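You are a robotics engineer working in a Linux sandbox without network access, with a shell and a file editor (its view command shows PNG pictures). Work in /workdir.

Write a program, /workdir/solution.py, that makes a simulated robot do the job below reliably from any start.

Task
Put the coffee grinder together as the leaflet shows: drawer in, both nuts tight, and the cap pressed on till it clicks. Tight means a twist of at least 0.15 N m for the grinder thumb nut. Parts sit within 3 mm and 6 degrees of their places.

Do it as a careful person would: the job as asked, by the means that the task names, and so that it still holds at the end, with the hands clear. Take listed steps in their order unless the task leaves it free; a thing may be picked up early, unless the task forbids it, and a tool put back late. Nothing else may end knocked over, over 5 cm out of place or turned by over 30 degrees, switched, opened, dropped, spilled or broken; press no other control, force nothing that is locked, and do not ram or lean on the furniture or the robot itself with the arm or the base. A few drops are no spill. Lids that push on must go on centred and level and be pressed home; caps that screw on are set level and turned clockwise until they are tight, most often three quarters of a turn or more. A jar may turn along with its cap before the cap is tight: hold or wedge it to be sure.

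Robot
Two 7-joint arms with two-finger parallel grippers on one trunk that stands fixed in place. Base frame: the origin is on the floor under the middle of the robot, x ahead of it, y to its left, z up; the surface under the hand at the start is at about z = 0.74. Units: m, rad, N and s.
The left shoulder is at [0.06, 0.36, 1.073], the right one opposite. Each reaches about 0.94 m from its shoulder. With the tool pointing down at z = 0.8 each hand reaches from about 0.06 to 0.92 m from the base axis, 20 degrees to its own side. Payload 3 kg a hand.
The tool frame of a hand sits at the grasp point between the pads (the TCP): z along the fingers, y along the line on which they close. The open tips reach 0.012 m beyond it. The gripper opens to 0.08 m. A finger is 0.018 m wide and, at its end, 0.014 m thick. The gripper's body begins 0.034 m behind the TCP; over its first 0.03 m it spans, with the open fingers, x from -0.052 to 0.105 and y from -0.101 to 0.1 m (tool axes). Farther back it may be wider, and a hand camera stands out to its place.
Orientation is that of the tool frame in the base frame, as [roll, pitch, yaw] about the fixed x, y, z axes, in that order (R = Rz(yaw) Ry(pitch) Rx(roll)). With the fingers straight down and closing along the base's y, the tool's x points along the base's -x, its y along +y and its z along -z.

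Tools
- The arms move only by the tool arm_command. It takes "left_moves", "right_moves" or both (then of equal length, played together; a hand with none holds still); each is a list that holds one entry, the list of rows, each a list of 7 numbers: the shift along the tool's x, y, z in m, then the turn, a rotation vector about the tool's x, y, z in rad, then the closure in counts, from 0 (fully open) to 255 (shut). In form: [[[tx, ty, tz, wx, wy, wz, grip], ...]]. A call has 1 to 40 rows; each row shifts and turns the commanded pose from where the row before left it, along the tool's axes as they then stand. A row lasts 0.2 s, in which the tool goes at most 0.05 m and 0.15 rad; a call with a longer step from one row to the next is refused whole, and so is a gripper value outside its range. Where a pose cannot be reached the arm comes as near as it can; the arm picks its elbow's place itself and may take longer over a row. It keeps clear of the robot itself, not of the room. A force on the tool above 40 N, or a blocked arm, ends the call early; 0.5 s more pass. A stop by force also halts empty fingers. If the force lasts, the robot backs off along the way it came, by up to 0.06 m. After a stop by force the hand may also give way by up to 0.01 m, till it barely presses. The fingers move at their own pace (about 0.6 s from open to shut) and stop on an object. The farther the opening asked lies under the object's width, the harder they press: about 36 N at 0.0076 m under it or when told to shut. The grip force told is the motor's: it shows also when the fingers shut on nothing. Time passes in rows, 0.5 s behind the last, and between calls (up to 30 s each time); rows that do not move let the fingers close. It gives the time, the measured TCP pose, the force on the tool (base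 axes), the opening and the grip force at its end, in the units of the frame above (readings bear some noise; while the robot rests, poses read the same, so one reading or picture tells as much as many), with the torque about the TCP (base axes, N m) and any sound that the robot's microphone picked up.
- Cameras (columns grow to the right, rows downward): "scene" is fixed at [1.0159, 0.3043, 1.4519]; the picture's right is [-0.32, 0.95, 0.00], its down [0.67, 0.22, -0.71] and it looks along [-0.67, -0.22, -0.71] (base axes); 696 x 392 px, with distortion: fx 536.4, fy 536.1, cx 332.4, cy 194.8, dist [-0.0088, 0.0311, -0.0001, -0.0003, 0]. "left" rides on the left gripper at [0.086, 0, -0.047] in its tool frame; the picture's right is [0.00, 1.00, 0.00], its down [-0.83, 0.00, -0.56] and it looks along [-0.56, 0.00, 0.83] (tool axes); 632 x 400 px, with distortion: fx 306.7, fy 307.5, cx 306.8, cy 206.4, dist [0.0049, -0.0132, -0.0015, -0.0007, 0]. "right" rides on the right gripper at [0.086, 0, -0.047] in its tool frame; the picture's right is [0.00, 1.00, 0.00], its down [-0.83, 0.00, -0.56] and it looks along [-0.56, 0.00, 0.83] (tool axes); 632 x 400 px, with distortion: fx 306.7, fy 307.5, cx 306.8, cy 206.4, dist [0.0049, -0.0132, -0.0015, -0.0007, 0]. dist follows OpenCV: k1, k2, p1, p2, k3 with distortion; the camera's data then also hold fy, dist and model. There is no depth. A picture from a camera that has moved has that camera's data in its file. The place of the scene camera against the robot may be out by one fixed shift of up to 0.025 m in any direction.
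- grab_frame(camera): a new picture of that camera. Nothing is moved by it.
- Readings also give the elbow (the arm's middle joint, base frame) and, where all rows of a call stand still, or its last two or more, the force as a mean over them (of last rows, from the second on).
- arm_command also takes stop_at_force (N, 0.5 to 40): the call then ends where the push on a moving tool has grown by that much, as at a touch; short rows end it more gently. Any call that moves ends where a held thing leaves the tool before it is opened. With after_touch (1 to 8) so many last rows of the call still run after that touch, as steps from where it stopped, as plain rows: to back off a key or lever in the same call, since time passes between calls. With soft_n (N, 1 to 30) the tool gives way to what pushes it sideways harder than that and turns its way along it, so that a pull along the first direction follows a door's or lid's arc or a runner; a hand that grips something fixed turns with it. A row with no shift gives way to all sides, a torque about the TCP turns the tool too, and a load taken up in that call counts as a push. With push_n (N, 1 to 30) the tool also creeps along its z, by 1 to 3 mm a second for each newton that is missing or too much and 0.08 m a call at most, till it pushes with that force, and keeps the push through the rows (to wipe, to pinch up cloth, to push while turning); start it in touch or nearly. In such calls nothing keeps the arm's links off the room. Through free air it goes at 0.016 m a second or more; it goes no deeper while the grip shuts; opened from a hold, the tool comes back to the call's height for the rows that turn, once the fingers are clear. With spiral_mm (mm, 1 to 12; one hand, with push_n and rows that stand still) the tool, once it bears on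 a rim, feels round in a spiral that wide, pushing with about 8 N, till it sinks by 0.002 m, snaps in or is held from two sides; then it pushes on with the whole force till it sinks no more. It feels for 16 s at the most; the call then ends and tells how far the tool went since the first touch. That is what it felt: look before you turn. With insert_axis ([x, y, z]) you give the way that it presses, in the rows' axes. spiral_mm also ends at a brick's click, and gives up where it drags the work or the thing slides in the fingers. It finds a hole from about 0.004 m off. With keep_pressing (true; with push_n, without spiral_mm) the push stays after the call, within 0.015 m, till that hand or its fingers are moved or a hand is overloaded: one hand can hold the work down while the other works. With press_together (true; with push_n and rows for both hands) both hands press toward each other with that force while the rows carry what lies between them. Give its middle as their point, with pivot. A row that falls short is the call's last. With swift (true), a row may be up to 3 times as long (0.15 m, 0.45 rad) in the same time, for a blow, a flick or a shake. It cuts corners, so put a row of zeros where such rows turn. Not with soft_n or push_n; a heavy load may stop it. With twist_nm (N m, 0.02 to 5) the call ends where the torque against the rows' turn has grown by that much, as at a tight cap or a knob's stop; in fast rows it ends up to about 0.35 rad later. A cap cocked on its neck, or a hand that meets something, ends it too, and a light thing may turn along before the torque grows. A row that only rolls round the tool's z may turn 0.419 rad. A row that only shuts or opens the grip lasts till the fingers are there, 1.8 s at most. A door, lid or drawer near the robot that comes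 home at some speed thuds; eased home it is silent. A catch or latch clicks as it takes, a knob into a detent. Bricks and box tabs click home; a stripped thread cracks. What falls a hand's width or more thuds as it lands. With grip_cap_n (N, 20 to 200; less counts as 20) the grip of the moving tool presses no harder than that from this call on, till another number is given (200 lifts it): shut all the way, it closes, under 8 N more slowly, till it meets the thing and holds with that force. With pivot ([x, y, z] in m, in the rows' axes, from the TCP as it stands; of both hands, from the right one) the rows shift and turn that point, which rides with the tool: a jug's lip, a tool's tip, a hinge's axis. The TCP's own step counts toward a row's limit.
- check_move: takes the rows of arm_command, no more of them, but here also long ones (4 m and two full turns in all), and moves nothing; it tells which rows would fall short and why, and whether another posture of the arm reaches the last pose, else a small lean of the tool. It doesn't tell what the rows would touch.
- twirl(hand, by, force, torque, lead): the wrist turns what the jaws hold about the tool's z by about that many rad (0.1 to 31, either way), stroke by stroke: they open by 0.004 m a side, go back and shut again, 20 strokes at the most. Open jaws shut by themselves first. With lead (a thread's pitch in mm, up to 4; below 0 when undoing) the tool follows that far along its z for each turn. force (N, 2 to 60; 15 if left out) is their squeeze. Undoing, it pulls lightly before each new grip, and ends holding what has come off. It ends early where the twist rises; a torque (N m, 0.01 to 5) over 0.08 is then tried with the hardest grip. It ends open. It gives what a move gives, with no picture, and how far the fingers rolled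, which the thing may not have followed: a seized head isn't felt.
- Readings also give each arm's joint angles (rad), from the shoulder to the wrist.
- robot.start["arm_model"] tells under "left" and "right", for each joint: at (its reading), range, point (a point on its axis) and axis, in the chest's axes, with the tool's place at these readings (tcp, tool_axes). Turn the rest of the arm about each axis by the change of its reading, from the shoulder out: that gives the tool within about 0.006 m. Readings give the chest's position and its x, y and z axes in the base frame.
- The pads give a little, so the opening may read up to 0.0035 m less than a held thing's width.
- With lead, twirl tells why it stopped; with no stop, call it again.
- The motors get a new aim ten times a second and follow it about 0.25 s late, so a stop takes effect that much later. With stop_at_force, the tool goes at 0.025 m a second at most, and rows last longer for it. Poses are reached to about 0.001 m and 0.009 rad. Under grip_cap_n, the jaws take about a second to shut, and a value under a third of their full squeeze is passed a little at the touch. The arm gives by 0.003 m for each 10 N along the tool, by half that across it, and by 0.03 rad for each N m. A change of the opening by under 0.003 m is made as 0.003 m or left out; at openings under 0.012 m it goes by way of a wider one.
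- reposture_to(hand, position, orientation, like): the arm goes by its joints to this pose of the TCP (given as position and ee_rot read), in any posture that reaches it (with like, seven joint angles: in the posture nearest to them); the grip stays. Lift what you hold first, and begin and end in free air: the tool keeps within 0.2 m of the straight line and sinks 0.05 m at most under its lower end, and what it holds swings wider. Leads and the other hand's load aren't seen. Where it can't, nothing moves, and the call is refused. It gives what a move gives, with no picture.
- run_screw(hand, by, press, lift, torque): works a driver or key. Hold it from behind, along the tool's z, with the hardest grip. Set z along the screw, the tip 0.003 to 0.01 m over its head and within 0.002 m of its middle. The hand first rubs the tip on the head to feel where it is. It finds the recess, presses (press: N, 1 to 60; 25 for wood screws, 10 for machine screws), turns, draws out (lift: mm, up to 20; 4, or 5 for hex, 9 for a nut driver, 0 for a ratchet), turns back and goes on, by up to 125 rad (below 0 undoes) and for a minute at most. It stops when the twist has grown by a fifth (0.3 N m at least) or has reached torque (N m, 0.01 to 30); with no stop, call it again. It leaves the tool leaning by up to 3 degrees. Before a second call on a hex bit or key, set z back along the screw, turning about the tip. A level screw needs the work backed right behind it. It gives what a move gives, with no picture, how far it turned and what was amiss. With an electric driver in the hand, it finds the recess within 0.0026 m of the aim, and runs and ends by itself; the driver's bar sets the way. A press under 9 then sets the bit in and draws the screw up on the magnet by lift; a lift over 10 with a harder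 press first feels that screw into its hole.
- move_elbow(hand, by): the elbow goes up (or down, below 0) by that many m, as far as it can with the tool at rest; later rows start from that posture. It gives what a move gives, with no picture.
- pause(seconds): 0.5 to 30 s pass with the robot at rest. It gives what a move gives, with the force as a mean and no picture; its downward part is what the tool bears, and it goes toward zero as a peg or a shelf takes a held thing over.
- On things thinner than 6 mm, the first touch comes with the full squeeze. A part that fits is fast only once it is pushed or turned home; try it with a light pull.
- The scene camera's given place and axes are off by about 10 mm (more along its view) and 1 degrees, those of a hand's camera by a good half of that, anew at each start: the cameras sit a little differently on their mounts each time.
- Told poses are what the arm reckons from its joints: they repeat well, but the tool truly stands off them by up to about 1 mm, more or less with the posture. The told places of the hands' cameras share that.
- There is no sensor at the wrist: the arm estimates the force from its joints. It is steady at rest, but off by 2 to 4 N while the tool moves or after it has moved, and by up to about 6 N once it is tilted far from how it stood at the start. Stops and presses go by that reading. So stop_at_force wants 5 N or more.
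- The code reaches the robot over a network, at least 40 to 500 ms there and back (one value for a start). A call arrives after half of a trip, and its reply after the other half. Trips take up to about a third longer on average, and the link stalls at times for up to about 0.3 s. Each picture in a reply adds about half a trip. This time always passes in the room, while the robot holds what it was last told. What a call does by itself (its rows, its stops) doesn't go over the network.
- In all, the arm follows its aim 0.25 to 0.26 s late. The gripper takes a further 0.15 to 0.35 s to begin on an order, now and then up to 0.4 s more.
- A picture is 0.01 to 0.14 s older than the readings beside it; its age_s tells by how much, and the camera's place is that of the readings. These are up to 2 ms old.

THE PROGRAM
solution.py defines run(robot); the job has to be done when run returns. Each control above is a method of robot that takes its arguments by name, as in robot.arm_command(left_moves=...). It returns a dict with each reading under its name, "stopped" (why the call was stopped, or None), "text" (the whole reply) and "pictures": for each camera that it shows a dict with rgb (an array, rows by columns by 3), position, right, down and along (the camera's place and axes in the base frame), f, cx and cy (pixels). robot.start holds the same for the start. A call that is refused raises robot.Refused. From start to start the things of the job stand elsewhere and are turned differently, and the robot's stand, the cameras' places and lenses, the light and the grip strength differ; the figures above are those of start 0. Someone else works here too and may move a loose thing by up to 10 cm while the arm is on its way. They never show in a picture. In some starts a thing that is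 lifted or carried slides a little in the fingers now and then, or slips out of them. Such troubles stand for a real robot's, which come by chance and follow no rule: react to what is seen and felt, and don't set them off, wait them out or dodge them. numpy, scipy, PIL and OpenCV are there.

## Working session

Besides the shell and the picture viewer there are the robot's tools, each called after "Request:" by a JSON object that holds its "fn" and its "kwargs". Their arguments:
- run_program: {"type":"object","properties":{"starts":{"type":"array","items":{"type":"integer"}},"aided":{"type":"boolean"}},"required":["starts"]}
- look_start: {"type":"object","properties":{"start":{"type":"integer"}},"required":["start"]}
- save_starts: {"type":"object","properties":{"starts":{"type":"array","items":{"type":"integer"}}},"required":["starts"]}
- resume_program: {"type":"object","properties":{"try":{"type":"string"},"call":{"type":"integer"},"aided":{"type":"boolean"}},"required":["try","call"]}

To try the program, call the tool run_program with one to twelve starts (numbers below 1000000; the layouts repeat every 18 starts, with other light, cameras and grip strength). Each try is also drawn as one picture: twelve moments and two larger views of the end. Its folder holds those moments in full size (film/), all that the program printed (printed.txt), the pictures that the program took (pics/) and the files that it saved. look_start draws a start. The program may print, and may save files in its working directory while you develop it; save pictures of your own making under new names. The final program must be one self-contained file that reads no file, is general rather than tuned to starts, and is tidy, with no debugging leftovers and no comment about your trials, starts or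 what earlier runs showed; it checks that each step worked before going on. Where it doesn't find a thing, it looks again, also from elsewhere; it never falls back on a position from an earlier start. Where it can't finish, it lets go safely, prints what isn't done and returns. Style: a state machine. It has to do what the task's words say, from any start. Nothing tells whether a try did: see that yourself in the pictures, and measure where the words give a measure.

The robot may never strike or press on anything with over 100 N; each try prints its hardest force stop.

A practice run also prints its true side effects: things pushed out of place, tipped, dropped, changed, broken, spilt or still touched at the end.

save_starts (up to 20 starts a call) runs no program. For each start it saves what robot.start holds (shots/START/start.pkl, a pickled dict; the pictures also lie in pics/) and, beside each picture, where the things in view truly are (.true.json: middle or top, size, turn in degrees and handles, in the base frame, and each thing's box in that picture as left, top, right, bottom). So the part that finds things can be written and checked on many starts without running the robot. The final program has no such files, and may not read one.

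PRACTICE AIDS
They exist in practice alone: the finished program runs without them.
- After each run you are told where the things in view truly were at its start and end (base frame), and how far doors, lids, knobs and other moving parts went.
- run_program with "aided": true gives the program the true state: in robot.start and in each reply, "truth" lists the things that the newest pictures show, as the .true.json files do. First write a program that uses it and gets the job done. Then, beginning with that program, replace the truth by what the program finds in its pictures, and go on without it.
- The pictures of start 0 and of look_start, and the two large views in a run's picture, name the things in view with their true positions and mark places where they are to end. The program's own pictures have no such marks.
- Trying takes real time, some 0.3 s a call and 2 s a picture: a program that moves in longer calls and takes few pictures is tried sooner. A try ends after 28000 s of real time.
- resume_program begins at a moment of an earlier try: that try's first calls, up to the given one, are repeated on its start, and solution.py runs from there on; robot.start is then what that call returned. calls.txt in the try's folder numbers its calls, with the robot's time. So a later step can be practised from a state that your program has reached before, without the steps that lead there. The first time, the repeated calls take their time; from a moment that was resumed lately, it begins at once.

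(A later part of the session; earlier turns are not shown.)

```bash
cd /workdir && cat src/e_scene.py src/f_plan.py
```

```text
# ---------------------------------------------------------------------------------------------
# What is known of the table
# ---------------------------------------------------------------------------------------------

# The things in the order in which they are searched for, the most striking first.
THINGS = ('case', 'hopper', 'drawer', 'bridge', 'block', 'spindle', 'crank', 'ring', 'cap',
          'spacer', 'nut 1', 'nut 2')
REST_HEIGHT, BLOCK_FLOOR = 12 * MM, 6 * MM
STANDING = leeway((30, 30, 0.15), (0.05, 0.05, 30))
ON_TABLE = leeway((30, 30, 0.05), (0.02, 0.02, 30))


def merit(body, views, scenery):
    """How sure it is that the body is where its pose says (0 to 1)."""
    edges, paint, count = agreement(body, views, scenery)
    return edges * paint * min(1.0, count / 20)


class Relief:
    """The height of whatever stands on the table, on a grid."""

    CELL, CORNER, SIZE = 1.5 * MM, np.array([0.05, -0.64]), np.array([680, 760])

    def __init__(self, heights):
        self.heights = heights
        self.widened = {}

    @classmethod
    def points(cls):
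        return grid(*[c + cls.CELL * np.arange(n) for c, n in zip(cls.CORNER, cls.SIZE)], [TABLE])[:, :, 0]

    @classmethod
    def cells(cls, points):
        cells = np.clip(np.rint((points[..., :2] - cls.CORNER) / cls.CELL), 0, cls.SIZE - 1).astype(int)
        return cells[..., 0], cells[..., 1]

    def plus(self, bodies):
        heights = self.heights.copy()
        for body in bodies:
            cloud = body.cloud
            np.maximum.at(heights, self.cells(cloud), cloud[:, 2].astype(np.float32))
        return Relief(heights)

    def under(self, points, margin):
        """The greatest height within the margin of each point."""
        if margin not in self.widened:
            self.widened[margin] = cv2.dilate(self.heights, disc(margin))
        return self.widened[margin][self.cells(points)]


def disc(radius):
    return cv2.getStructuringElement(cv2.MORPH_ELLIPSE, (2 * round(radius / Relief.CELL) + 1,) * 2)


class Scene:
    """The things found so far, the parts already fitted, and the bare table between them."""

    def __init__(self, views):
        self.leaflet = find_leaflet(calibrate(views), views)
        self.things = {}
        self.fitted = []
        self.ground = None      # relief of the leaflet and of things that are no part of the job
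        self.table = None       # where on the relief's grid the table top is
        balance_white(views, [self.leaflet])
        for _ in range(2):      # the things found serve to calibrate the cameras further
            self.take_stock(views)
            refine(self.bodies('rest'), views, self.bodies(), ON_TABLE, (3, 2.5, 1.5, 1), mounts=True)

    @property
    def case(self):
        return self.things['case']

    def bodies(self, *left_out):
        return [body for name, body in self.things.items() if name not in left_out]

    def relief(self, *left_out):
        return self.ground.plus(self.bodies(*left_out))

    def behind_leaflet(self, points):
        """Points in a level frame at the leaflet's foot, with y counted backward."""
        return place(inverse(level(self.leaflet.position, yaw_of(self.leaflet.pose))), points) * [1, -1, 1]

    def riders(self, name):
        """The fitted parts that go wherever this thing goes."""
        return self.fitted if name == 'case' else []

    def take_stock(self, views):
        """Finds anew everything that is not fitted to the case."""
        sweep = Sweep(views, WORK_AREA, [self.leaflet])
        before, self.things = self.things, {}
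        for name in THINGS:
            pose, _ = (None, 0) if name in self.fitted else self.search(name, sweep, 6)
            if pose is not None:
                self.things[name] = Body(SHAPES[kind_of(name)], pose)
                for step in STEPS[:len(self.riders(name))]:
                    self.things[step.name] = Body(SHAPES[kind_of(step.name)], pose @ step.resting)
        bridge = self.things.get('bridge')
        if bridge is not None and abs(bridge.position[2] - TABLE - REST_HEIGHT) < 4 * MM:
            self.things['rest'] = Body(SHAPES['rest'], raised(bridge.pose, -REST_HEIGHT))
        elif 'rest' in before:
            self.things['rest'] = before['rest']
        self.map_table(views)

    def search(self, name, sweep, count, heights=None):
        """The pose that matches a loose thing best in the sweep's views, or None, and its merit."""
        shape = assembly(len(self.fitted)) if name == 'case' else SHAPES[kind_of(name)]
        scenery = [self.leaflet, *self.bodies(name, *self.riders(name))]
        others = self.bodies(name, 'rest', *self.riders(name))
        taken = cKDTree(np.vstack([self.leaflet.position, *[b.cloud[::3] for b in others]])[:, :2])

        def allowed(points):
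            behind = self.behind_leaflet(points)
            free = np.isinf(taken.query(points[..., :2], distance_upper_bound=5 * MM)[0])
            return free & ((abs(behind[..., 0]) > 0.21) | (behind[..., 1] < 0))

        poses = []
        if name == 'spindle' and 'block' in self.things:
            poses.append(raised(self.things['block'].pose, BLOCK_FLOOR))
        for height in heights or ((REST_HEIGHT, 0) if name == 'bridge' else (0,)):
            resting = Body(shape, level((TABLE + height) * UP))
            poses += sweep.best_poses(resting, allowed, count, shape.period)
        if name == 'case':      # its front and back look much alike
            poses = [pose @ level((0, 0, 0), turn) for pose in poses[:2] for turn in (0, np.pi)]
        best, best_merit = None, 0.36
        for pose in poses:
            body = Body(shape, pose)
            refine([body], sweep.views, scenery)
            score = merit(body, sweep.views, scenery)
            note('search', name, body, sweep.views, score)
            if score > best_merit:
                best, best_merit = raised(body.pose, pose[2, 3] - body.position[2]), score
            if score > 0.62 and name != 'case':
                break
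        return best, best_merit

    def map_table(self, views):
        """Notes where the table top is, and what stands on it besides the job's things."""
        points = Relief.points()
        coarse = points[::3, ::3].reshape(-1, 3)
        scenery = [self.leaflet, *self.bodies()]
        bare, seen = np.zeros(len(coarse)), np.zeros(len(coarse))
        for view in views:
            sees = view.sees(coarse, scenery)
            if sees.any():
                colours = np.concatenate([view.colours(part) for part in np.array_split(coarse[sees], 4)])
                bare[sees] += (colours.max(1) < 1.3 * colours.min(1)) & (abs(colours.mean(1) - 0.85) < 0.55)
                seen += sees
        bare, other = (cv2.resize(mask.reshape(points[::3, ::3].shape[:2]).astype(np.uint8), points.shape[1::-1])
                       for mask in (bare > 0.5 * seen, (bare < 0.25 * seen) & (seen > 1)))
        count, patches = cv2.connectedComponents(cv2.morphologyEx(bare, cv2.MORPH_OPEN, disc(6 * MM)))
        largest = patches == 1 + np.bincount(patches.ravel(), minlength=2)[1:].argmax()
        self.table = np.zeros(bare.shape, np.uint8)
        if count > 1:
            cv2.fillConvexPoly(self.table, cv2.convexHull(cv2.findNonZero(largest.astype(np.uint8))), 1)
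        flat = Relief(np.full(bare.shape, TABLE, np.float32))
        known = flat.plus(self.bodies()).under(points, 12 * MM) > TABLE + MM
        clutter = cv2.morphologyEx(other & cv2.erode(self.table, disc(9 * MM)) & ~known, cv2.MORPH_OPEN, disc(3 * MM))
        behind = self.behind_leaflet(points)
        top = self.leaflet.cloud[:, 2].max() - TABLE
        slope = np.clip(behind[..., 1] * self.leaflet.pose[2, 2] / self.leaflet.pose[2, 1], 0, top)
        slope *= abs(behind[..., 0]) < np.where(behind[..., 1] < 0.16, 0.215, 0.35)
        self.ground = Relief((TABLE + np.maximum(slope, 0.025 * clutter)).astype(np.float32))

    def fit(self, name, views, pose, doubt, reaches):
        """Fits a thing to the views, beginning at this pose; returns its merit and its pose."""
        body, scenery = Body(SHAPES[kind_of(name)], pose), self.bodies(name)
        refine([body], views, scenery, doubt, reaches)
        score = merit(body, views, scenery)
        note('fit', name, body, views, score)
        return score, body.pose

    def find_near(self, name, views, reach):
        """Looks for a loose thing within reach of where it was; False if it isn't there."""
        known = self.things[name]
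        score, pose = self.fit(name, views, known.pose, FLAT, (4, 2.5, 1.5, 1))
        if score < 0.55 and name != 'spindle':
            span = reach + known.shape.radius
            area = [(centre - span, centre + span) for centre in known.middle[:2]]
            other, other_score = self.search(name, Sweep(views, area), 3, [known.position[2] - TABLE])
            if other is not None and other_score > score:
                pose, score = other, other_score
        if score > 0.36:
            self.move(name, pose)
        return score > 0.36

    def track(self, name, views):
        """Fits a standing thing to close views; False if they don't bear it out."""
        known = self.things[name]
        upright = level(known.position, yaw_of(known.pose))
        score, pose = self.fit(name, views, upright, STANDING, (2.5, 1.5, 0.8))
        if score > 0.36:
            self.move(name, pose)
        return score > 0.36

    def move(self, name, pose):
        change = pose @ inverse(self.things[name].pose)
        for part in [name, *self.riders(name)]:
            self.things[part].pose = change @ self.things[part].pose


# ---------------------------------------------------------------------------------------------
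# Choosing grasps and places
# ---------------------------------------------------------------------------------------------

@dataclass(frozen=True)
class Grip:
    """How a kind of part is held (mm, degrees)."""
    width: float
    spots: tuple            # where the pads' middle may lie, in the part's frame
    lowest: float           # the fingertips stay above this height of the part
    headings: tuple = (0,)  # 0: the fingers close along the part's y; 90: along its x
    tilts: tuple = (0, 15, 30, 42)
    drops: tuple = (0,)     # heights above its seat at which it may be let go
    leans: tuple = (0,)     # sideways leans of the hand, which then holds the part by two edges


GRIPS = {
    'case': Grip(39.5, ((0, -40, 68), (0, 41, 68)), 62, (0, 180), (0, 12)),
    'drawer': Grip(55, ((0, 12, 27), (0, 20, 27)), 19, (90, 270)),
    'ring': Grip(39.6, ((0, 0, 19),), 13.5, drops=(0, 4)),
    'spindle': Grip(7.8, ((0, 0, 80),), 60),
    'hopper': Grip(74, ((0, 0, 35.5),), 20, tilts=(30, 36, 42, 48), drops=(0, 4, 8)),
    'bridge': Grip(20, ((0, 0, 6), (19, 0, 6), (-19, 0, 6)), 0, tilts=(0, 18), drops=(0, 8, 11),
                   leans=(0, 7, -7, 13, -13, 19, -19)),
    'nut': Grip(23, ((0, 0, 10),), 3),
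    'spacer': Grip(18, ((0, 0, 12),), 3),
    'crank': Grip(18.6, ((0, 0, 11.5),), 5.5, tuple(range(0, 360, 30)), (0, 20, 36)),
    'cap': Grip(18, ((0, 0, 8),), 1.5),
}
PAD_MIDDLE = 6      # mm beyond the TCP
HOVER = 0.05        # m above a grasp or a seat, from where the camera takes aim
DRAWER_LIFT = 1.5 * MM      # the drawer goes in this far above the floor of its opening
DRAWER_OUT = 90 * MM        # and sets out from this far before its seat


def drawer_stop(grasp):
    """How far before its seat the drawer has to be let go, for the fingers to clear the case."""
    return grasp[1, 3] + 20 * MM


def grasps(kind, tilts=None):
    """Tool poses in the part's frame, each with a cost for how far it is from upright."""
    grip, middle = GRIPS[kind], SHAPES[kind].middle
    for lean, tilt, spot, heading in itertools.product(
            np.radians(grip.leans), np.radians(tilts or grip.tilts), grip.spots, np.radians(grip.headings)):
        height = max(spot[2], grip.lowest + (12 - PAD_MIDDLE) * np.cos(tilt) + 9 * np.sin(tilt))
        pads = tool_pose(np.array([*spot[:2], height]) * MM, heading, tilt)
        leaning = pose_of(middle, (lean, 0, 0)) @ pose_of(-middle)
        yield leaning @ pads @ pose_of((0, 0, -PAD_MIDDLE * MM)), tilt + 5 * abs(lean)


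def likenesses(shape):
    """The turns about its own z that leave a shape as it is."""
    return np.array([level((0, 0, 0), yaw)
                     for yaw in np.arange(0, 2 * np.pi - 0.01, shape.period or np.radians(7.5))])


def opening(kind, room):
    return float(np.clip((GRIPS[kind].width + room) * MM, 0.02, FULL_GAP))


def cloud_of(boxes, step):
    return np.vstack([box.surface(step) for box in boxes])


@functools.cache
def finger_cloud(gap):
    return cloud_of(finger_boxes(gap), 4 * MM)


def carried(tools, points):
    """Points of the tool frame, for each of several tool poses."""
    return points @ tools[:, :3, :3].transpose(0, 2, 1) + tools[:, None, :3, 3]


HAND_CLOUD = np.vstack([cloud_of(HAND_BOXES[:4], 5 * MM), cloud_of(HAND_BOXES[4:], 12 * MM)])
LINK_CLOUD = 0.07 * unit(grid([-1, 0, 1], [-1, 0, 1], [-1, -0.3]).reshape(-1, 3))
MARGIN_COSTS = ((12 * MM, 0.4), (6 * MM, 0.8), (3 * MM, 1.8), (1.5 * MM, np.inf))


def link_points(pivots):
    """Points round the forearm and the wrist."""
    shares = np.linspace(0.2, 1, 7)[None, :, None]
    centres = pivots[:, 3:4] * (1 - shares) + pivots[:, 4:5] * shares
    return (centres[:, :, None] + LINK_CLOUD).reshape(len(pivots), -1, 3)


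def hand_costs(tools, gaps, for_fingers, for_hand):
    """The cost of each tool pose by how narrowly the hand clears things; inf where it doesn't."""
    costs = np.zeros(len(tools))
    tight = np.arange(len(tools))
    fingers = np.vstack([finger_cloud(gap) for gap in gaps])
    for margin, cost in MARGIN_COSTS:
        tips, hand = carried(tools[tight], fingers), carried(tools[tight], HAND_CLOUD)
        clear = ((tips[..., 2] > for_fingers.under(tips, margin) + 0.3 * MM).all(1)
                 & (hand[..., 2] > for_hand.under(hand, margin) + margin).all(1))
        tight = tight[~clear]
        costs[tight] += cost
    sight = carried(tools, np.linspace((0.086, 0, -0.047), (0, 0, 0), 16)[:-3])
    sight[..., 2] += HOVER * np.linspace(1, 0, 16)[:-3]
    return costs + 1.5 * (sight[..., 2] < for_fingers.under(sight, 3 * MM)).any(1)


def arm_costs(arm, tools, relief):
    """The cost of each tool pose by how easily the arm reaches it and the way up from it."""
    above = tools.copy()
    above[:, 2, 3] = np.maximum(tools[:, 2, 3] + HOVER, TABLE + 0.22)
    joints, room, pivots = arm.solve(np.concatenate([tools, above]))
    links = link_points(pivots)
    room[(links[..., 2] < relief.under(links, 12 * MM) + 0.01).any(1)] = -1
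    room = room.reshape(2, -1).min(0)
    return np.where(room > 0.12, 3 * np.maximum(0.55 - room, 0) + 0.04 * abs(joints[:len(tools), 6] + 0.8), np.inf)


@dataclass
class Plan:
    """How one part is taken from where it is to where it goes."""
    name: str
    arm: Arm
    grasp: np.ndarray       # the tool in the part's frame
    pick_turn: np.ndarray   # which likeness of the part is meant where it stands,
    put_turn: np.ndarray    # and which where it goes
    drop: float
    cost: float


def plan_move(name, things, ground, goal, arms, tilts=None, drops=(0,), stages=None):
    """The best plan to take a thing to a goal pose, or None. The first of the arms is preferred.

    stages(grasp) gives further poses, relative to the goal, through which the thing is taken.
    """
    kind, body = kind_of(name), things[name]
    others = ground.plus([b for n, b in things.items() if n != name])
    turns = likenesses(body.shape)
    closed = GRIPS[kind].width * MM
    here, there = others.plus([body]), others.plus([Body(body.shape, goal)])
    best = None

    def best_turns(tools, gaps, relief):
        costs = sum(hand_costs(stage, gaps, others, relief) for stage in tools) / len(tools)
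        clear = np.isfinite(costs)
        for arm in arms:
            total = costs.copy()
            for stage in tools if clear.any() else ():
                total[clear] += arm_costs(arm, stage[clear], others) / len(tools)
            yield total.min(), turns[total.argmin()]

    for grasp, slant in grasps(kind, tilts):
        if best is not None and slant > best.cost:
            continue
        picks = list(best_turns([body.pose @ turns @ grasp], (opening(kind, 14), closed), here))
        for drop in drops if any(np.isfinite(cost) for cost, _ in picks) else ():
            goals = [goal @ stage for stage in stages(grasp)] if stages else [raised(goal, drop * MM)]
            puts = best_turns([pose @ turns @ grasp for pose in goals], (opening(kind, 8), closed),
                              others if stages else there)
            for arm, (pick_cost, pick_turn), (put_cost, put_turn) in zip(arms, picks, puts):
                cost = pick_cost + put_cost + slant + 0.08 * drop + 0.8 * (arm is not arms[0])
                if cost < (best.cost if best else np.inf):
                    best = Plan(name, arm, grasp, pick_turn, put_turn, drop * MM, cost)
    return best


def drawer_stages(grasp):
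    return [pose_of((0, -out, DRAWER_LIFT)) for out in (DRAWER_OUT, drawer_stop(grasp))]


def drawer_way_clear(case_pose, relief):
    """Whether nothing stands on the strip of table over which the drawer slides in."""
    strip = grid(spread(-0.033, 0.033, 0.006), spread(-0.175, -0.065, 0.006), [0]).reshape(-1, 3)
    return relief.under(place(case_pose, strip), 6 * MM).max() < TABLE + 6 * MM


def plan_step(step, things, ground, arms):
    """The best plan to take a part straight to its seat, or None."""
    kind, case = kind_of(step.name), things['case']
    goal = level(case.position, yaw_of(case.pose)) @ step.pose
    if kind == 'drawer':
        others = ground.plus([b for n, b in things.items() if n not in ('case', 'drawer')])
        if not drawer_way_clear(case.pose, others):
            return None
        return plan_move('drawer', things, ground, goal, arms, stages=drawer_stages)
    return plan_move(step.name, things, ground, goal, arms, (0,) if kind in ('nut', 'cap') else None, GRIPS[kind].drops)


def foreseen_cost(scene, case_pose, arms, limit):
    """What the steps still to do would cost with the case at this pose; inf beyond the limit."""
    things = dict(scene.things, case=Body(SHAPES['case'], case_pose))
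    total = 0
    for step in STEPS:
        if step.name in scene.fitted or step.name not in things:
            continue
        plan = plan_step(step, things, scene.ground, arms)
        note('foresee', step.name, plan)
        total += plan.cost if plan else np.inf if step.name == 'drawer' else 12
        if total >= limit:
            return np.inf
        things[step.name] = Body(things[step.name].shape, case_pose @ step.pose)
    return total


def free_spots(scene, name, radius):
    """Places on the table for a thing, with the distance from each to the nearest other thing."""
    busy = (scene.relief(name).heights > TABLE + MM) | (cv2.erode(scene.table, disc(6 * MM)) == 0)
    room = cv2.distanceTransform((~busy).astype(np.uint8), cv2.DIST_L2, 5) * Relief.CELL
    points = Relief.points()[::8, ::8]
    return points[room[::8, ::8] > radius], room


def case_places(scene, arms):
    """Poses for the case with room round it and before its opening, the most promising first."""
    spots, room = free_spots(scene, 'case', 0.066)
    spots = np.vstack([scene.case.position * [1, 1, 0] + TABLE * UP, spots])
    outline = SHAPES['case'].solids[2].surface(8 * MM)
    others = scene.relief('case', 'drawer')
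    places = []
    for yaw in yaw_of(scene.case.pose) + np.radians(np.arange(0, 360, 15)):
        around = room[Relief.cells(spots[:, None] + place(level((0, 0, 0), yaw), outline))].min(1)
        for spot, gap in zip(spots[around > 7 * MM], around[around > 7 * MM]):
            pose = level(spot, yaw)
            far = [norm(spot[:2] - arm.shoulder[:2]) for arm in arms]
            if 0.33 < min(far) < 0.72 and drawer_way_clear(pose, others):
                cost = (30 * max(0.035 - gap, 0) + 2 * norm(spot - scene.case.position)
                        + 8 * max(max(far) - 0.70, 0) + 0.1 * abs(wrap(yaw - yaw_of(scene.case.pose))))
                places.append((cost, pose))
    chosen = []
    for _, pose in sorted(places, key=lambda item: item[0]):
        if all(norm(pose[:3, 3] - p[:3, 3]) > 0.05 or abs(wrap(yaw_of(pose) - yaw_of(p))) > 0.6 for p in chosen):
            chosen.append(pose)
            yield pose


def plan_case(scene, arms):
    """Where the case should stand for the work, with the plan to move it; None if it may stay."""
    best, limit = None, foreseen_cost(scene, scene.case.pose, arms, np.inf)
    note('stay', limit)
    tried = 0
    for pose in itertools.islice(case_places(scene, arms), 30):
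        if limit < 22 or tried >= 6 and np.isfinite(limit):
            break
        plan = plan_move('case', scene.things, scene.ground, pose, arms)
        if plan is not None:
            cost = 5 + plan.cost + foreseen_cost(scene, pose, arms, limit - 5 - plan.cost)
            note('place', pose, cost)
            tried += np.isfinite(cost) or np.isfinite(limit)
            if cost < limit:
                best, limit = (plan, pose), cost
    return best


def plan_aside(step, scene, arms):
    """A plan and a goal to stand a part where its seat can be reached from; None if there is none."""
    body = scene.things[step.name]
    spots, room = free_spots(scene, step.name, body.shape.radius + 0.01)
    far = np.max([norm(spots[:, :2] - arm.shoulder[:2]) for arm in arms], 0)
    costs = 30 * np.maximum(body.shape.radius + 0.04 - room[Relief.cells(spots)], 0) + 3 * far
    yaws = spread(0, body.shape.period, np.pi / 2)[:-1]
    centre = body.shape.middle * [1, 1, 0]
    best, tried = None, 0
    while len(spots) and tried < (6 if best else 24):
        spot = spots[costs.argmin()]
        for goal in (level(spot, yaw) @ pose_of(-centre) for yaw in yaws):
            first = plan_move(step.name, scene.things, scene.ground, goal, arms)
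            then = first and plan_step(step, {**scene.things, step.name: Body(body.shape, goal)}, scene.ground, arms)
            if then and (best is None or first.cost + then.cost < best[0]):
                best = first.cost + then.cost, first, goal
        tried += 1
        others = norm(spots - spot) > 0.05
        spots, costs = spots[others], costs[others]
    return best and best[1:]
```

```bash
cd /workdir && cat src/b_views.py src/c_sight.py; cat x_log.py; cat build.py; cat x_exp.py
```

```text
# ---------------------------------------------------------------------------------------------
# Pictures and the calibration of the hand cameras
# ---------------------------------------------------------------------------------------------

TABLE = 0.74
WORK_AREA = (0.18, 0.96), (-0.46, 0.40)


@dataclass(eq=False)
class Eye:
    """What is learnt about one hand camera."""
    correction: np.ndarray = field(default_factory=lambda: np.eye(4))
    white: np.ndarray = field(default_factory=lambda: np.full(3, 110.0))
    seats: list = field(default_factory=list)

    @property
    def seat(self):
        """The camera's told pose in the tool frame, averaged over the pictures so far."""
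        seats = np.array(self.seats)
        return pose_of(seats[:, :3, 3].mean(0),
                       Rotation.from_matrix(seats[:, :3, :3]).mean().as_rotvec())


class View:
    """One picture, with the camera's pose and the fingers that stand in it."""

    def __init__(self, eye, picture, tool, gap):
        axes = np.array([picture['right'], picture['down'], picture['along']], float).T
        self.told = pose_of(picture['position'], Rotation.from_matrix(axes).as_rotvec())
        self.eye = eye
        eye.seats.append(inverse(tool) @ self.told)
        self.tool = self.told @ inverse(eye.seat)
        self.foreground = [Body(Shape(finger_boxes(gap, 1.5), 0), self.tool)]
        self.focal = np.array([picture['f'], picture.get('fy', picture['f'])], float)
        self.centre = np.array([picture['cx'], picture['cy']], float)
        self.distortion = np.array(picture.get('dist', np.zeros(5)), float)
        self.rgb = np.ascontiguousarray(picture['rgb'])
        self.image = cv2.GaussianBlur(self.rgb.astype(np.float32), (0, 0), 0.6)
        self.size = np.array(self.rgb.shape[1::-1])
        self.features = None

    @property
    def pose(self):
        return self.told @ self.eye.correction

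    def project(self, points):
        """Pixels of points in the base frame; far outside the picture for those out of sight."""
        local = place(inverse(self.pose), points)
        flat = local[..., :2] / np.maximum(local[..., 2:], 1e-6)
        flat[np.abs(flat).max(-1) > 1.6] = 1.6
        x, y = flat[..., 0], flat[..., 1]
        k1, k2, p1, p2, k3 = self.distortion
        r = x * x + y * y
        gain = 1 + r * (k1 + r * (k2 + r * k3))
        bent = np.stack([x * gain + 2 * p1 * x * y + p2 * (r + 2 * x * x),
                         y * gain + 2 * p2 * x * y + p1 * (r + 2 * y * y)], -1)
        return bent * self.focal + self.centre

    def rays(self, pixels):
        """Unit rays through these pixels, in the camera's axes."""
        flat = (np.reshape(pixels, (-1, 1, 2)) - self.centre) / self.focal
        flat = cv2.undistortPoints(flat, np.eye(3), self.distortion)[:, 0]
        return unit(np.c_[flat, np.ones(len(flat))])

    def holds(self, pixels, border=3):
        return ((pixels >= border) & (pixels < self.size - 1 - border)).all(-1)

    def sees(self, points, scenery):
        """Which points are in the picture and hidden by nothing."""
        seen = self.holds(self.project(points))
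        for body in (*self.foreground, *scenery):
            if seen.any():
                seen[seen] = ~body.hides(points[seen], self.pose[:3, 3])
        return seen

    def pixel_size(self, point):
        return norm(point - self.pose[:3, 3]) / self.focal[0]

    def colours(self, points):
        """Colours at these points, as shares of the table's colour."""
        return sample(self.image, self.project(points)[:, None])[:, 0] / self.eye.white

    def keypoints(self):
        if self.features is None:
            grey = cv2.cvtColor(self.rgb, cv2.COLOR_RGB2GRAY)
            grey = np.clip(grey * (120.0 / grey.mean()), 0, 255).astype(np.uint8)
            sift = cv2.SIFT_create(2000, contrastThreshold=0.015, enable_precise_upscale=True)
            keys, descriptors = sift.detectAndCompute(grey, None)
            pixels = np.array([key.pt for key in keys])
            self.features = (self.rays(pixels), descriptors) if len(keys) > 1 else ([], None)
        return self.features


def sample(image, pixels, mode=cv2.INTER_LINEAR):
    return cv2.remap(image, pixels.astype(np.float32), None, mode, borderMode=cv2.BORDER_REPLICATE)


def matched_rays(first, second):
    (rays_a, descriptors_a), (rays_b, descriptors_b) = first.keypoints(), second.keypoints()
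    if not len(rays_a) or not len(rays_b):
        return np.zeros((0, 3)), np.zeros((0, 3))
    good = [best for best, other in cv2.BFMatcher().knnMatch(descriptors_a, descriptors_b, k=2)
            if best.distance < 0.75 * other.distance]
    return rays_a[[m.queryIdx for m in good]], rays_b[[m.trainIdx for m in good]]


def triangulate(first, second, rays_a, rays_b):
    """Where matched rays meet, and by how many pixels they miss each other."""
    pose_a, pose_b = first.pose, second.pose
    a, b = rays_a @ pose_a[:3, :3].T, rays_b @ pose_b[:3, :3].T
    base = pose_b[:3, 3] - pose_a[:3, 3]
    across_a, across_b = np.cross(unit(base), a), np.cross(unit(base), b)
    miss = (across_a * b).sum(1) / np.hypot(norm(across_a), norm(across_b))
    cosine = (a * b).sum(1)
    depth = (a @ base - cosine * (b @ base)) / np.maximum(1 - cosine ** 2, 1e-9)
    return pose_a[:3, 3] + a * depth[:, None], miss * first.focal[0], depth


def calibrate(views):
    """Corrects the cameras' mounts so that matched features agree; returns these as points."""
    pairs = []
    for first, second in itertools.combinations(views, 2):
        if norm(first.told[:3, 3] - second.told[:3, 3]) > 0.06:
            a, b = matched_rays(first, second)
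            points, miss, depth = triangulate(first, second, a, b)
            keep = (abs(miss) < 20) & (depth > 0.13) & (points[:, 2] > TABLE - 0.15)
            if keep.sum() >= 5:
                pairs.append((first, second, a[keep], b[keep]))
    if len(pairs) < 3:
        raise Trouble('the pictures share too few features to calibrate the cameras')
    eyes = list(dict.fromkeys(view.eye for view in views))
    doubt = np.tile([7 * MM] * 3 + [0.012] * 3, len(eyes))

    def misses(values):
        for eye, value in zip(eyes, (values * doubt).reshape(-1, 6)):
            eye.correction = pose_of(value[:3], value[3:])
        return np.concatenate([triangulate(*pair)[1] for pair in pairs] + [0.3 * values])

    values = np.zeros(len(doubt))
    for scale in (5, 2, 0.5):
        values = least_squares(misses, values, loss='cauchy', f_scale=scale).x
    misses(values)
    met = [triangulate(*pair) for pair in pairs]
    return np.vstack([points[abs(miss) < 1] for points, miss, _ in met])


def table_grid(step):
    return grid(*[np.arange(low, high, step) for low, high in WORK_AREA], [TABLE])[:, :, 0]


def balance_white(views, scenery):
    """Takes each camera's measure of colour from the grey table top."""
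    points = table_grid(0.012).reshape(-1, 3)
    for eye in {view.eye for view in views}:
        colours = np.vstack([view.colours(points)[view.sees(points, scenery)]
                             for view in views if view.eye is eye]) * eye.white
        greyish = (colours.max(1) < 1.45 * colours.min(1)) & (colours.min(1) > 20)
        if greyish.sum() > 100:
            eye.white = np.median(colours[greyish], 0)


# ---------------------------------------------------------------------------------------------
# Fitting shapes to pictures
# ---------------------------------------------------------------------------------------------

PAINTS = ('green', 'red', 'brass', 'wood', 'dark', 'grey')


def ramp(value, zero, one):
    return np.clip((value - zero) / (one - zero), 0, 1)


def paint_shares(colours):
    """How well colours, given as shares of the table's, agree with each of PAINTS (0 to 1)."""
    colours = colours + 0.04
    light = colours.mean(-1)
    red, blue = np.log(colours[..., 0] / colours[..., 1]), np.log(colours[..., 2] / colours[..., 1])
    redness = ramp(red + blue, 0.2, 0.5)
    return np.stack([
        ramp(red, -0.04, -0.18), redness, ramp(blue, -0.3, -0.6),
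        ramp(red - blue, 0.22, 0.45) * (1 - redness), ramp(light, 0.55, 0.3),
        ramp(abs(red - 0.03) + abs(blue), 0.45, 0.25) * ramp(light, 0.25, 0.45)], -1)


def facing_points(shape, eye, step):
    """Painted points of a shape that an eye far off (in the shape's frame) sees, and their paints."""
    along = unit(shape.middle - eye)
    first = unit(np.cross(along, [0.6, 0.8, 0.01]))
    ticks = spread(-shape.radius, shape.radius, step)
    aims = shape.middle + grid(ticks, ticks).reshape(-1, 2) @ [first, np.cross(along, first)]
    rays = unit(aims - eye)
    reach, solid = shape.hit(np.tile(eye, (len(rays), 1)), rays)
    paints = np.array([PAINTS.index(s.paint) if s.paint else -1 for s in shape.solids])[solid]
    keep = np.isfinite(reach) & (paints >= 0)
    return eye + rays[keep] * reach[keep, None], paints[keep]


def seen_edges(body, view, scenery):
    """The body's edge points that the view sees (in the body's frame), their pixels and normals."""
    local, tangents = body.shape.edges(place(inverse(body.pose), view.pose[:3, 3]))
    points = place(body.pose, local)
    seen = view.sees(points, {body, *scenery})
    pixels = view.project(points[seen])
    run = view.project(place(body.pose, local[seen] + 1e-4 * tangents[seen])) - pixels
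    return local[seen], pixels, unit(run[:, ::-1] * [-1, 1])


def seek_edges(view, pixels, normals, reach):
    """Offset in pixels, along each normal, of the likeliest edge, and that edge's contrast."""
    steps = np.arange(-reach - 1, reach + 1.01, 0.5)
    line = pixels[:, None] + steps[None, :, None] * normals[:, None]
    aside = (normals[:, ::-1] * [-1.5, 1.5])[:, None]
    profile = sum(sample(view.image, line + k * aside, cv2.INTER_CUBIC) for k in (-1, 0, 1)) / 3
    rise = norm(profile[:, 2:] - profile[:, :-2])
    peaks = (rise[:, 1:-1] >= rise[:, 2:]) & (rise[:, 1:-1] > rise[:, :-2])
    merit = peaks * rise[:, 1:-1] * np.exp(-0.5 * (steps[2:-2] / reach) ** 2)
    rows, best = np.arange(len(pixels)), merit.argmax(1) + 1
    before, peak, after = rise[rows, best - 1], rise[rows, best], rise[rows, best + 1]
    offset = steps[best + 1] + 0.25 * (before - after) / np.minimum(before - 2 * peak + after, -1e-6)
    light = profile[rows, best + 1].mean(1) + 0.22 * view.eye.white.mean()
    return offset, np.where(merit.max(1) > 0, peak / light, 0)


def edge_matches(body, view, scenery, reach):
    """Edge points of the body with the pixels where they show, sought within reach (m)."""
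    local, pixels, normals = seen_edges(body, view, scenery)
    if len(local) < 6:
        return None
    span = max(1.5, reach / view.pixel_size(body.middle))
    offset, contrast = seek_edges(view, pixels, normals, span)
    return local, pixels + offset[:, None] * normals, normals, ramp(contrast, 0.03, 0.15), span


def leeway(shift, turn):
    """How far a pose may be off, along (mm) and about (degrees) three axes."""
    return np.r_[np.multiply(shift, MM), np.radians(turn)] + 1e-6


FLAT = leeway((30, 30, 0.6), (0.02, 0.02, 30))
MOUNT = leeway((2, 2, 2), (0.3, 0.3, 0.3))
POSTURE = leeway((0.25, 0.25, 0.25), (0.04, 0.04, 0.04))


def refine(bodies, views, scenery, doubt=FLAT, reaches=(2.5, 1.5, 1.0), frame=None, mounts=False):
    """Moves the bodies till their edges lie on those in the views.

    doubt is the leeway of their poses, in the given frame or else in a level one at each body's
    origin. With mounts, the cameras' mounts are corrected as well, and each view may be off by
    as much as the arm's reckoning is.
    """
    axes = np.eye(3) if frame is None else frame[:3, :3]
    pivots = {body: (body.pose if frame is None else frame)[:3, 3].copy() for body in bodies}
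    eyes = list(dict.fromkeys(view.eye for view in views)) if mounts else []
    unknowns = [*bodies, *eyes, *(views if mounts else ())]
    slots = {thing: 6 * i + np.arange(6) for i, thing in enumerate(unknowns)}
    doubts = np.concatenate([doubt] * len(bodies) + [MOUNT] * len(eyes) + [POSTURE] * len(views))
    stiffness = doubts[:6 * len(unknowns)] ** -2
    total = np.zeros(len(stiffness))
    for reach in reaches:
        pairs = [(body, view, edge_matches(body, view, scenery, reach * MM))
                 for body in bodies for view in views]
        for _ in range(4):
            system, pull = np.diag(stiffness), -stiffness * total
            for body, view, matches in pairs:
                if matches is None:
                    continue
                local, targets, normals, weights, span = matches
                points = place(body.pose, local)
                pixels = view.project(points)
                slope = np.stack([((view.project(points + 1e-5 * axis) - pixels) * normals).sum(1)
                                  for axis in np.eye(3)], 1) / 1e-5
                miss = ((pixels - targets) * normals).sum(1)
                rows = np.c_[slope @ axes, np.cross(points - pivots[body], slope) @ axes]
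                columns = slots[body]
                if mounts:
                    camera = view.pose
                    swing = np.cross(points - camera[:3, 3], slope)
                    moved = -np.c_[slope @ camera[:3, :3], swing @ camera[:3, :3]]
                    miss = miss + moved @ total[slots[view]]
                    rows, columns = np.c_[rows, moved, moved], np.r_[columns, slots[view.eye], slots[view]]
                weights = weights / (1 + (miss / (0.3 * span)) ** 2)
                system[np.ix_(columns, columns)] += (rows.T * weights) @ rows
                pull[columns] -= (rows.T * weights) @ miss
            step = np.linalg.solve(system, pull)
            total += step
            for body in bodies:
                shift, turn = step[slots[body]].reshape(2, 3) @ axes.T
                body.pose = pose_of(pivots[body] + shift, turn) @ pose_of(-pivots[body]) @ body.pose
                pivots[body] += shift
            for eye in eyes:
                eye.correction = eye.correction @ pose_of(*step[slots[eye]].reshape(2, 3))


def agreement(body, views, scenery):
    """How well the views bear out the body's edges and its paints (0 to 1 each), and how many
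    edge points they see."""
    edges, paints = [np.zeros(0)], {}
    for view in views:
        local, pixels, normals = seen_edges(body, view, scenery)
        if len(local) < 6:
            continue
        near = max(1.0, 0.5 * MM / view.pixel_size(body.middle))
        offset, contrast = seek_edges(view, pixels, normals, 2 * near)
        edges.append(ramp(contrast, 0.03, 0.09) * ramp(abs(offset), 1.3 * near, 0.7 * near))
        eye = place(inverse(body.pose), view.pose[:3, 3])
        points, kinds = facing_points(body.shape, eye, body.shape.radius / 16)
        points = place(body.pose, points)
        seen = view.sees(points, set(scenery) - {body})
        if seen.any():
            shares = paint_shares(view.colours(points[seen]))
            for kind in set(kinds[seen]):
< truncated lines 314-347 >
.../ view.eye.white.astype(np.float32)
                colours = sample(image, view.project(points))
                shade = np.log(colours + 0.25)
                dx = cv2.Sobel(shade, cv2.CV_32F, 0, 1, scale=0.125)
                dy = cv2.Sobel(shade, cv2.CV_32F, 1, 0, scale=0.125)
                xx, yy, xy = (dx * dx).sum(2), (dy * dy).sum(2), (dx * dy).sum(2)
                edges = np.dstack([yy - xx, -2 * xy]) / (xx + yy + 0.07 ** 2)[..., None]
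                sums = sums + np.dstack([edges, paint_shares(colours)]) * seen[..., None]
                counts = counts + seen[..., None]
            merged = np.broadcast_to(sums / counts, points.shape[:2] + (2 + len(PAINTS),))
            self.layers[number] = np.ascontiguousarray(merged.transpose(2, 0, 1), np.float32)
        return self.layers[number]

    @staticmethod
    def stencil(body):
        """What the body shows from above: edge points with directions, and weighted paint points."""
        eye = body.middle + 0.4 * UP
        local_eye = place(inverse(body.pose), eye)
        points, tangents = body.shape.edges(local_eye)
        points, tangents = place(body.pose, points), tangents @ body.pose[:3, :3].T
        keep = np.flatnonzero(~body.hides(points, eye) & (abs(tangents[:, 2]) < 0.5))
        keep = keep[::1 + len(keep) // 90]
        inside, paints = facing_points(body.shape, local_eye, body.shape.radius / 9)
        inside = place(body.pose, inside)
        counts = np.bincount(paints)
        weights = counts[paints] ** -0.5 / np.sqrt(counts).sum()
        outside = inside[:, None] + 5 * MM * grid([-1, 1], [-1, 1], [0]).reshape(-1, 3)
        outside, around = outside.reshape(-1, 3), np.repeat(paints, 4)
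        free = np.flatnonzero((cKDTree(body.cloud[:, :2]).query(outside[:, :2])[0] > 3.5 * MM)
                              & (around != PAINTS.index('grey')))
        free = free[::1 + len(free) // 40]
        return (points[keep], np.arctan2(tangents[keep, 1], tangents[keep, 0]),
                np.r_[inside, outside[free]], np.r_[paints, around[free]],
                np.r_[weights, np.full(len(free), -0.5 / max(len(free), 1))])

    def best_poses(self, body, allowed, count, period):
        """The likeliest poses of a body that rests as the given one does, but anywhere, at any yaw."""
        edges, directions, patches, paints, weights = self.stencil(body)
        centre = body.middle * [1, 1, 0]
        rows, columns = self.points.shape[:2]
        best, best_yaw = np.full((rows, columns), -1, np.float32), np.zeros((rows, columns))
        yaws = spread(0, period, 2.5 * self.CELL / body.shape.radius)[:-1]
        for yaw in yaws:
            marks = [(edges, np.zeros(len(edges), int), np.cos(2 * (directions + yaw)) / len(edges)),
                     (edges, np.ones(len(edges), int), np.sin(2 * (directions + yaw)) / len(edges)),
                     (patches, 2 + paints, 0.6 * weights)]
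            score = np.zeros((rows, columns), np.float32)
            for points, channels, factors in marks:
                points = place(level(-TABLE * UP, yaw), points - centre)
                cells = np.rint(points / [self.CELL, self.CELL, self.LAYER]).astype(int)
                for (i, j, k), channel, factor in zip(cells, channels, factors.astype(np.float32)):
                    score[max(-i, 0):rows - max(i, 0), max(-j, 0):columns - max(j, 0)] += factor * (
                        self.layer(k)[channel, max(i, 0):rows + min(i, 0), max(j, 0):columns + min(j, 0)])
            best_yaw[score > best] = yaw
            best = np.maximum(best, score)
        best[~allowed(self.points)] = -1
        poses = []
        for _ in range(count):
            cell = np.unravel_index(best.argmax(), best.shape)
            if best[cell] > 0.15:
                poses.append(level(self.points[cell], best_yaw[cell]) @ shifted(body.pose, -centre))
            best[norm(self.points - self.points[cell]) < 12 * MM] = -1
        return poses


def find_leaflet(landmarks, views):
    """The leaning leaflet as a body: its origin is at the middle of its foot, y toward the parts."""
    points = landmarks[(landmarks[:, 2] > TABLE + 0.01) & (landmarks[:, 2] < TABLE + 0.3)]
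    random, on_sheet = np.random.default_rng(0), np.zeros(len(points), bool)
    for _ in range(1500 if len(points) > 20 else 0):
        a, b, c = points[random.choice(len(points), 3, replace=False)]
        normal = unit(np.cross(b - a, c - a))
        near = abs((points - a) @ normal) < 3 * MM
        if 0.3 < abs(normal[2]) < 0.8 and abs(normal[1]) > 0.5 and near.sum() > on_sheet.sum():
            on_sheet = near
    if on_sheet.sum() < 20:
        raise Trouble('the leaflet was not found')
    points = points[on_sheet]
    middle = points.mean(0)
    normal = np.linalg.svd(points - middle, full_matrices=False)[2][2]
    normal *= np.sign(normal[2])
    ahead = unit(normal * [1, 1, 0])
    foot = middle * [1, 1, 0] + TABLE * UP + ahead * (middle[2] - TABLE) * normal[2] / (normal @ ahead)
    pose = level(foot, np.arctan2(-ahead[0], ahead[1])) @ pose_of(turn=(np.arcsin(normal[2]), 0, 0))
    sheet = Shape([Box(None, both(210), (-1, 0), (0, 306))], 2 * np.pi)
    along = place(inverse(pose), points)[:, 0]
    low, high = np.percentile(along, [99, 1]) + [-0.22, 0.22]
    choices = [Body(sheet, pose @ pose_of((x, 0, 0))) for x in spread(low, high, 1.5 * MM)]
    return max(choices, key=lambda body: agreement(body, views, ())[0])
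import pickle, time, traceback, os
np.set_printoptions(precision=1, suppress=True, linewidth=170)
_IMS = []; _NOTES = []; _JOB = [None]; _PACKED = {}
def _pack(v):
    if v not in _PACKED: _PACKED[v] = dict({k: x for k, x in vars(v).items() if k not in ('image', 'rgb', 'features', 'eye', 'foreground')}, png=cv2.imencode('.png', v.rgb)[1], correction=v.eye.correction, white=v.eye.white, gap=2 * (v.foreground[0].shape.solids[3].low[1] + .0015))
    return _PACKED[v]
def _six(T): return str(np.r_[T[:3, 3] * 1e3, np.degrees(turn_of(T))])
def _crop(v, b, tag):
    P, _ = b.shape.edges(place(inverse(b.pose), v.pose[:3, 3])); P = place(b.pose, P); uv = v.project(P[v.sees(P, [b])])
    if len(uv) < 3: return
    lo = np.clip(uv.min(0) - 15, 0, None).astype(int); hi = np.minimum(uv.max(0) + 15, v.size).astype(int); sc = min(3, 310 / (hi - lo)[0], 230 / (hi - lo)[1])
    im = cv2.resize(v.rgb[lo[1]:hi[1], lo[0]:hi[0], ::-1], None, fx=sc, fy=sc, interpolation=cv2.INTER_CUBIC); im = (255 * (im / 255.) ** 0.7).astype(np.uint8)
    for u in (uv - lo + .5) * sc - .5: cv2.circle(im, tuple(np.round(u * 16).astype(int)), 10, (255, 0, 255), -1, cv2.LINE_AA, 4)
    out = np.zeros((232, 312, 3), np.uint8); out[:im.shape[0], :im.shape[1]] = im; cv2.putText(out, tag, (2, 226), 0, .45, (0, 255, 255), 1); _IMS.append(out)
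_LOG = open('log.txt', 'w'); _CALLS = []; _T0 = time.time()
def _p(*a):
    print(len(_CALLS), *a, file=_LOG, flush=True)
_SEEN = set(); _TRUTH = [None]
_TN = {'case': 'grinder case', 'drawer': 'grounds drawer', 'ring': 'grinding ring', 'spindle': 'grinder spindle', 'hopper': 'brass hopper', 'bridge': 'green bridge', 'spacer': 'black spacer', 'crank': 'grinder crank', 'nut': 'grinder thumb nut', 'cap': 'red dome cap', 'block': 'spindle block'}
def _true(name, b):
    T = _TRUTH[0]
    if not T: return ''
    T = [t for t in (T['things'] if isinstance(T, dict) else T) if t['name'] == _TN[kind_of(name)]]
    if not T: return '| unseen'
    t = min(T, key=lambda t: norm(t['centre'] - b.middle))
    return '| true-mine %s tilt %s' % ((t['centre'] - b.middle) * 1e3, t.get('tilt')) + (' dyaw %.1f' % np.degrees(wrap(np.radians(t['yaw']) - yaw_of(b.pose))) if b.shape.period else '')
def note(what, *a):
    if what in ('search', 'fit', 'held'):
        if what == 'search' and a[3] < .3: return
        _p(' ', what, a[0], '%.2f' % a[3], _six(a[4]) if what == 'held' else _six(a[1].pose), _true(a[0], a[1]) if what != 'search' else '')
        if what != 'search': _NOTES.append(dict(call=len(_CALLS), what=what, name=a[0], pose=a[1].pose.copy(), score=a[3], views=[_pack(v) for v in a[2]], things={n: b.pose.copy() for n, b in _JOB[0].scene.things.items()}))
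        if what != 'search' and (len(_CALLS), a[0]) not in _SEEN: _SEEN.add((len(_CALLS), a[0])); _crop(a[2][-1], a[1], '%d %s %s %.2f' % (len(_CALLS), what, a[0], a[3]))
    elif what == 'state':
        j = _JOB[0] = a[1]; _p('==', a[0], j.plan.name if j.plan else '', 't', j.arm.reading['t'] if j.arm else 0, 'real', round(time.time() - _T0))
        if a[0] == 'pick': p = j.plan; _p('  plan', p.arm.name, 'tilt %.0f drop %.0f cost %.1f' % (np.degrees(np.arccos(-p.grasp[2, 2])), p.drop * 1e3, p.cost), '' if j.goal is None else _six(j.goal))
        if SNAP and j.scene and a[0] in ('pick', 'insert', 'tighten', 'slide_in', 'push_drawer', 'choose', 'recover', 'check', 'set_down'): _snap(j, a[0])
    elif what == 'feel': _p('  feel short %.1f' % (a[0] * 1e3), 'STOP' if a[1] else '', a[2].read('wrist_force'), 'gap %.1f' % (a[2].gap * 1e3), 'z %.1f' % (a[2].tool[2, 3] * 1e3 - 740))
    elif what == 'check': _p('  CHECK', a[0], a[1], _six(a[2]))
    elif what == 'miss': _p('  miss', a[0] * 1e3)
    elif what in ('foresee', 'place'): pass
    else: _p(' ', what, *a)
SNAP = True
def _snap(j, state):
    sc = j.scene
    d = dict(state=state, things={n: b.pose for n, b in sc.things.items()}, leaflet=sc.leaflet.pose, fitted=sc.fitted, ground=cv2.imencode('.png', ((sc.ground.heights - TABLE) * 1e4).astype(np.uint16))[1], table=cv2.imencode('.png', sc.table)[1],
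             arms=[dict(aim=a.aim, closure=a.closure, eye=vars(a.eye)) for a in j.arms], arm=j.arms.index(j.arm),
             plan=j.plan and dict(vars(j.plan), arm=j.arms.index(j.plan.arm)), model=_MODEL,
             rest={k: v for k, v in vars(j).items() if k not in ('arms', 'arm', 'scene', 'step', 'plan')}); d['rest']['mishaps'] = [str(m) for m in j.mishaps]
    os.makedirs('snaps', exist_ok=True); pickle.dump(d, open('snaps/%03d_%s.pkl' % (len(_CALLS), state), 'wb'))
class _Robot:
    def __init__(s, r): s._r = r; s.start = r.start; s.Refused = r.Refused
    def __getattr__(s, n):
        def f(**k):
            r = getattr(s._r, n)(**k); _CALLS.append((n, k, {a: b for a, b in r.items() if a != 'pictures'}))
            _TRUTH[0] = r.get('truth') or _TRUTH[0]
            extra = [l for l in r['text'].splitlines() if not l.startswith(('t:', 'left', 'right', 'chest', 'truth'))]
            extra = [e for e in extra if 'changed by as much as was asked' not in e]
            if n != 'grab_frame' and extra: _p('    text:', *[e[:260] for e in extra])
            return r
        return f
_run = run
def print(*a, file=None, **k):
    import builtins
    builtins.print(*a, file=file, **k)
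    if file is None: _p('!!!!', *a)
RESUME = None
def run(robot):
    global _MODEL
    robot = _Robot(robot)
    try:
        if RESUME is None:
            _MODEL = robot.start['arm_model']; _run(robot)
        else:
            d = pickle.loads(RESUME); _MODEL = d['model']; robot.start = dict(robot.start, arm_model=_MODEL); j = Job(robot); _CALLS.extend([None] * RESUME_AT)
            sc = j.scene = Scene.__new__(Scene); sc.things = {n: Body(SHAPES[kind_of(n)], p) for n, p in d['things'].items()}; sc.fitted = d['fitted']
            sc.leaflet = Body(Shape([Box(None, both(210), (-1, 0), (0, 306))], 2 * np.pi), d['leaflet']); sc.table = cv2.imdecode(d['table'], -1); sc.ground = Relief((TABLE + cv2.imdecode(d['ground'], -1) / 1e4).astype(np.float32))
            for a, x in zip(j.arms, d['arms']): a.aim, a.closure, a.eye = x['aim'], x['closure'], Eye(**x['eye'])
            j.arm = j.arms[d['arm']]; j.plan = d['plan'] and Plan(**dict(d['plan'], arm=j.arms[d['plan']['arm']])); vars(j).update(d['rest'])
            j.run(getattr(j, d['state']))
    except Exception:
        traceback.print_exc(); traceback.print_exc(file=_LOG)
    finally:
        _p('END real', round(time.time() - _T0)); _LOG.close(); pickle.dump(_CALLS, open('calls.pkl', 'wb')); pickle.dump(_NOTES, open('notes.pkl', 'wb'))
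        for k in range(0, len(_IMS), 30):
            I = _IMS[k:k + 30]; I += [I[0] * 0] * (-len(I) % 6); cv2.imwrite('fits%d.png' % (k // 30), np.vstack([np.hstack(I[i:i + 6]) for i in range(0, len(I), 6)]))
import glob,sys,base64,re,os
src=''.join(open(f).read() for f in sorted(glob.glob('/workdir/src/[a-z]_*.py')))
args=sys.argv[1:]
if not args:
    src=re.sub(r'^ *note\(.*\)\n','',src,flags=re.M)
for f in args:
    if f.endswith('.pkl'): src+='\nimport base64\nRESUME=base64.b64decode(%r)\nRESUME_AT=%d\n'%(base64.b64encode(open(f,'rb').read()),int(os.path.basename(f)[:3]))
    else: src+='\n\n'+open(f).read()
compile(src,'solution.py','exec'); open('/workdir/solution.py','w').write(src); print(len(src.splitlines()),'lines')
def _tighten(self):
    arm, seat = self.arm, self.seat()
    start, stroke = self.strokes(seat[:3, 3] + (5.7 + 16) * MM * UP)
    def rep(tag, pic=True):
        if pic: arm.robot.grab_frame(camera='left')
        T = _TRUTH[0]; T = T['things'] if isinstance(T, dict) else T
        nut = min([t for t in T if 'thumb nut' in t['name']], key=lambda t: norm(t['centre'] - seat[:3, 3])); case = [t for t in T if t['name'] == 'grinder case'][0]
        _p(tag, 't', arm.reading['t'], arm.reading['stopped'] or '', arm.tool[:3, 3] * 1e3, 'F', arm.read('wrist_force'), 'M', arm.read('moment') * 100, 'gap %.1f' % (arm.gap * 1e3), 'grip', arm.read('grip_force'), 'head %.0f' % np.degrees(heading_of(arm.tool)), 'NUT', nut['yaw'], nut['centre'][2], 'CASE', case['yaw'], case['centre'][:2], arm.reading.get('heard', ''))
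        return np.radians(nut['yaw'] - case['yaw'])
    def back(turned):
        arm.ask_gap(opening('nut', 6.5)); arm.roll(arm.side * (arm.polar(arm.aim)[2] - arm.polar(start)[2])); arm.aim = arm.tool
        self.go([raised(start, -min(5.7, turned / 2 / np.pi) * MM)])
    turned = 0
    for k in range(6):
        back(turned); rep('back'); arm.ask_gap(opening('nut', -1.5)); arm.roll(stroke, 0.5 * MM); turned += stroke; y = rep('light %d' % k)
    lag = 0
    for k in range(4):
        back(turned); y = rep('back'); arm.ask_gap(0); done = 0
        while done < stroke - 0.4 and lag < 12:
            a = 0.15 if lag else 0.6
            arm.play([np.eye(4)] + [pose_of(turn=(0, 0, a / 3))] * 3); done += a; turned += a; z = rep('hard %.1f' % turned)
            lag += lag > 0 or -wrap(z - y) < 0.6 * a; y = z
        if lag >= 12: break
    for k in range(3):
        arm.ask_gap(opening('nut', 6.5)); arm.roll(-0.8); rep('open'); arm.ask_gap(0); arm.play([np.eye(4)] + [pose_of(turn=(0, 0, 0.04))] * 20, twist_nm=0.25); rep('twist')
    arm.ask_gap(opening('nut', 6.5)); arm.roll(-0.8); rep('open'); arm.ask_gap(opening('nut', -1.5))
    for k in range(5): arm.play([np.eye(4)] + [pose_of(turn=(0, 0, 0.05))] * 3); rep('light')
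    arm.ask_gap(0)
    for k in range(5): arm.play([np.eye(4)] + [pose_of(turn=(0, 0, -0.05))] * 2); rep('undo')
Job.tighten = _tighten; _tighten.__name__ = 'tighten'
```

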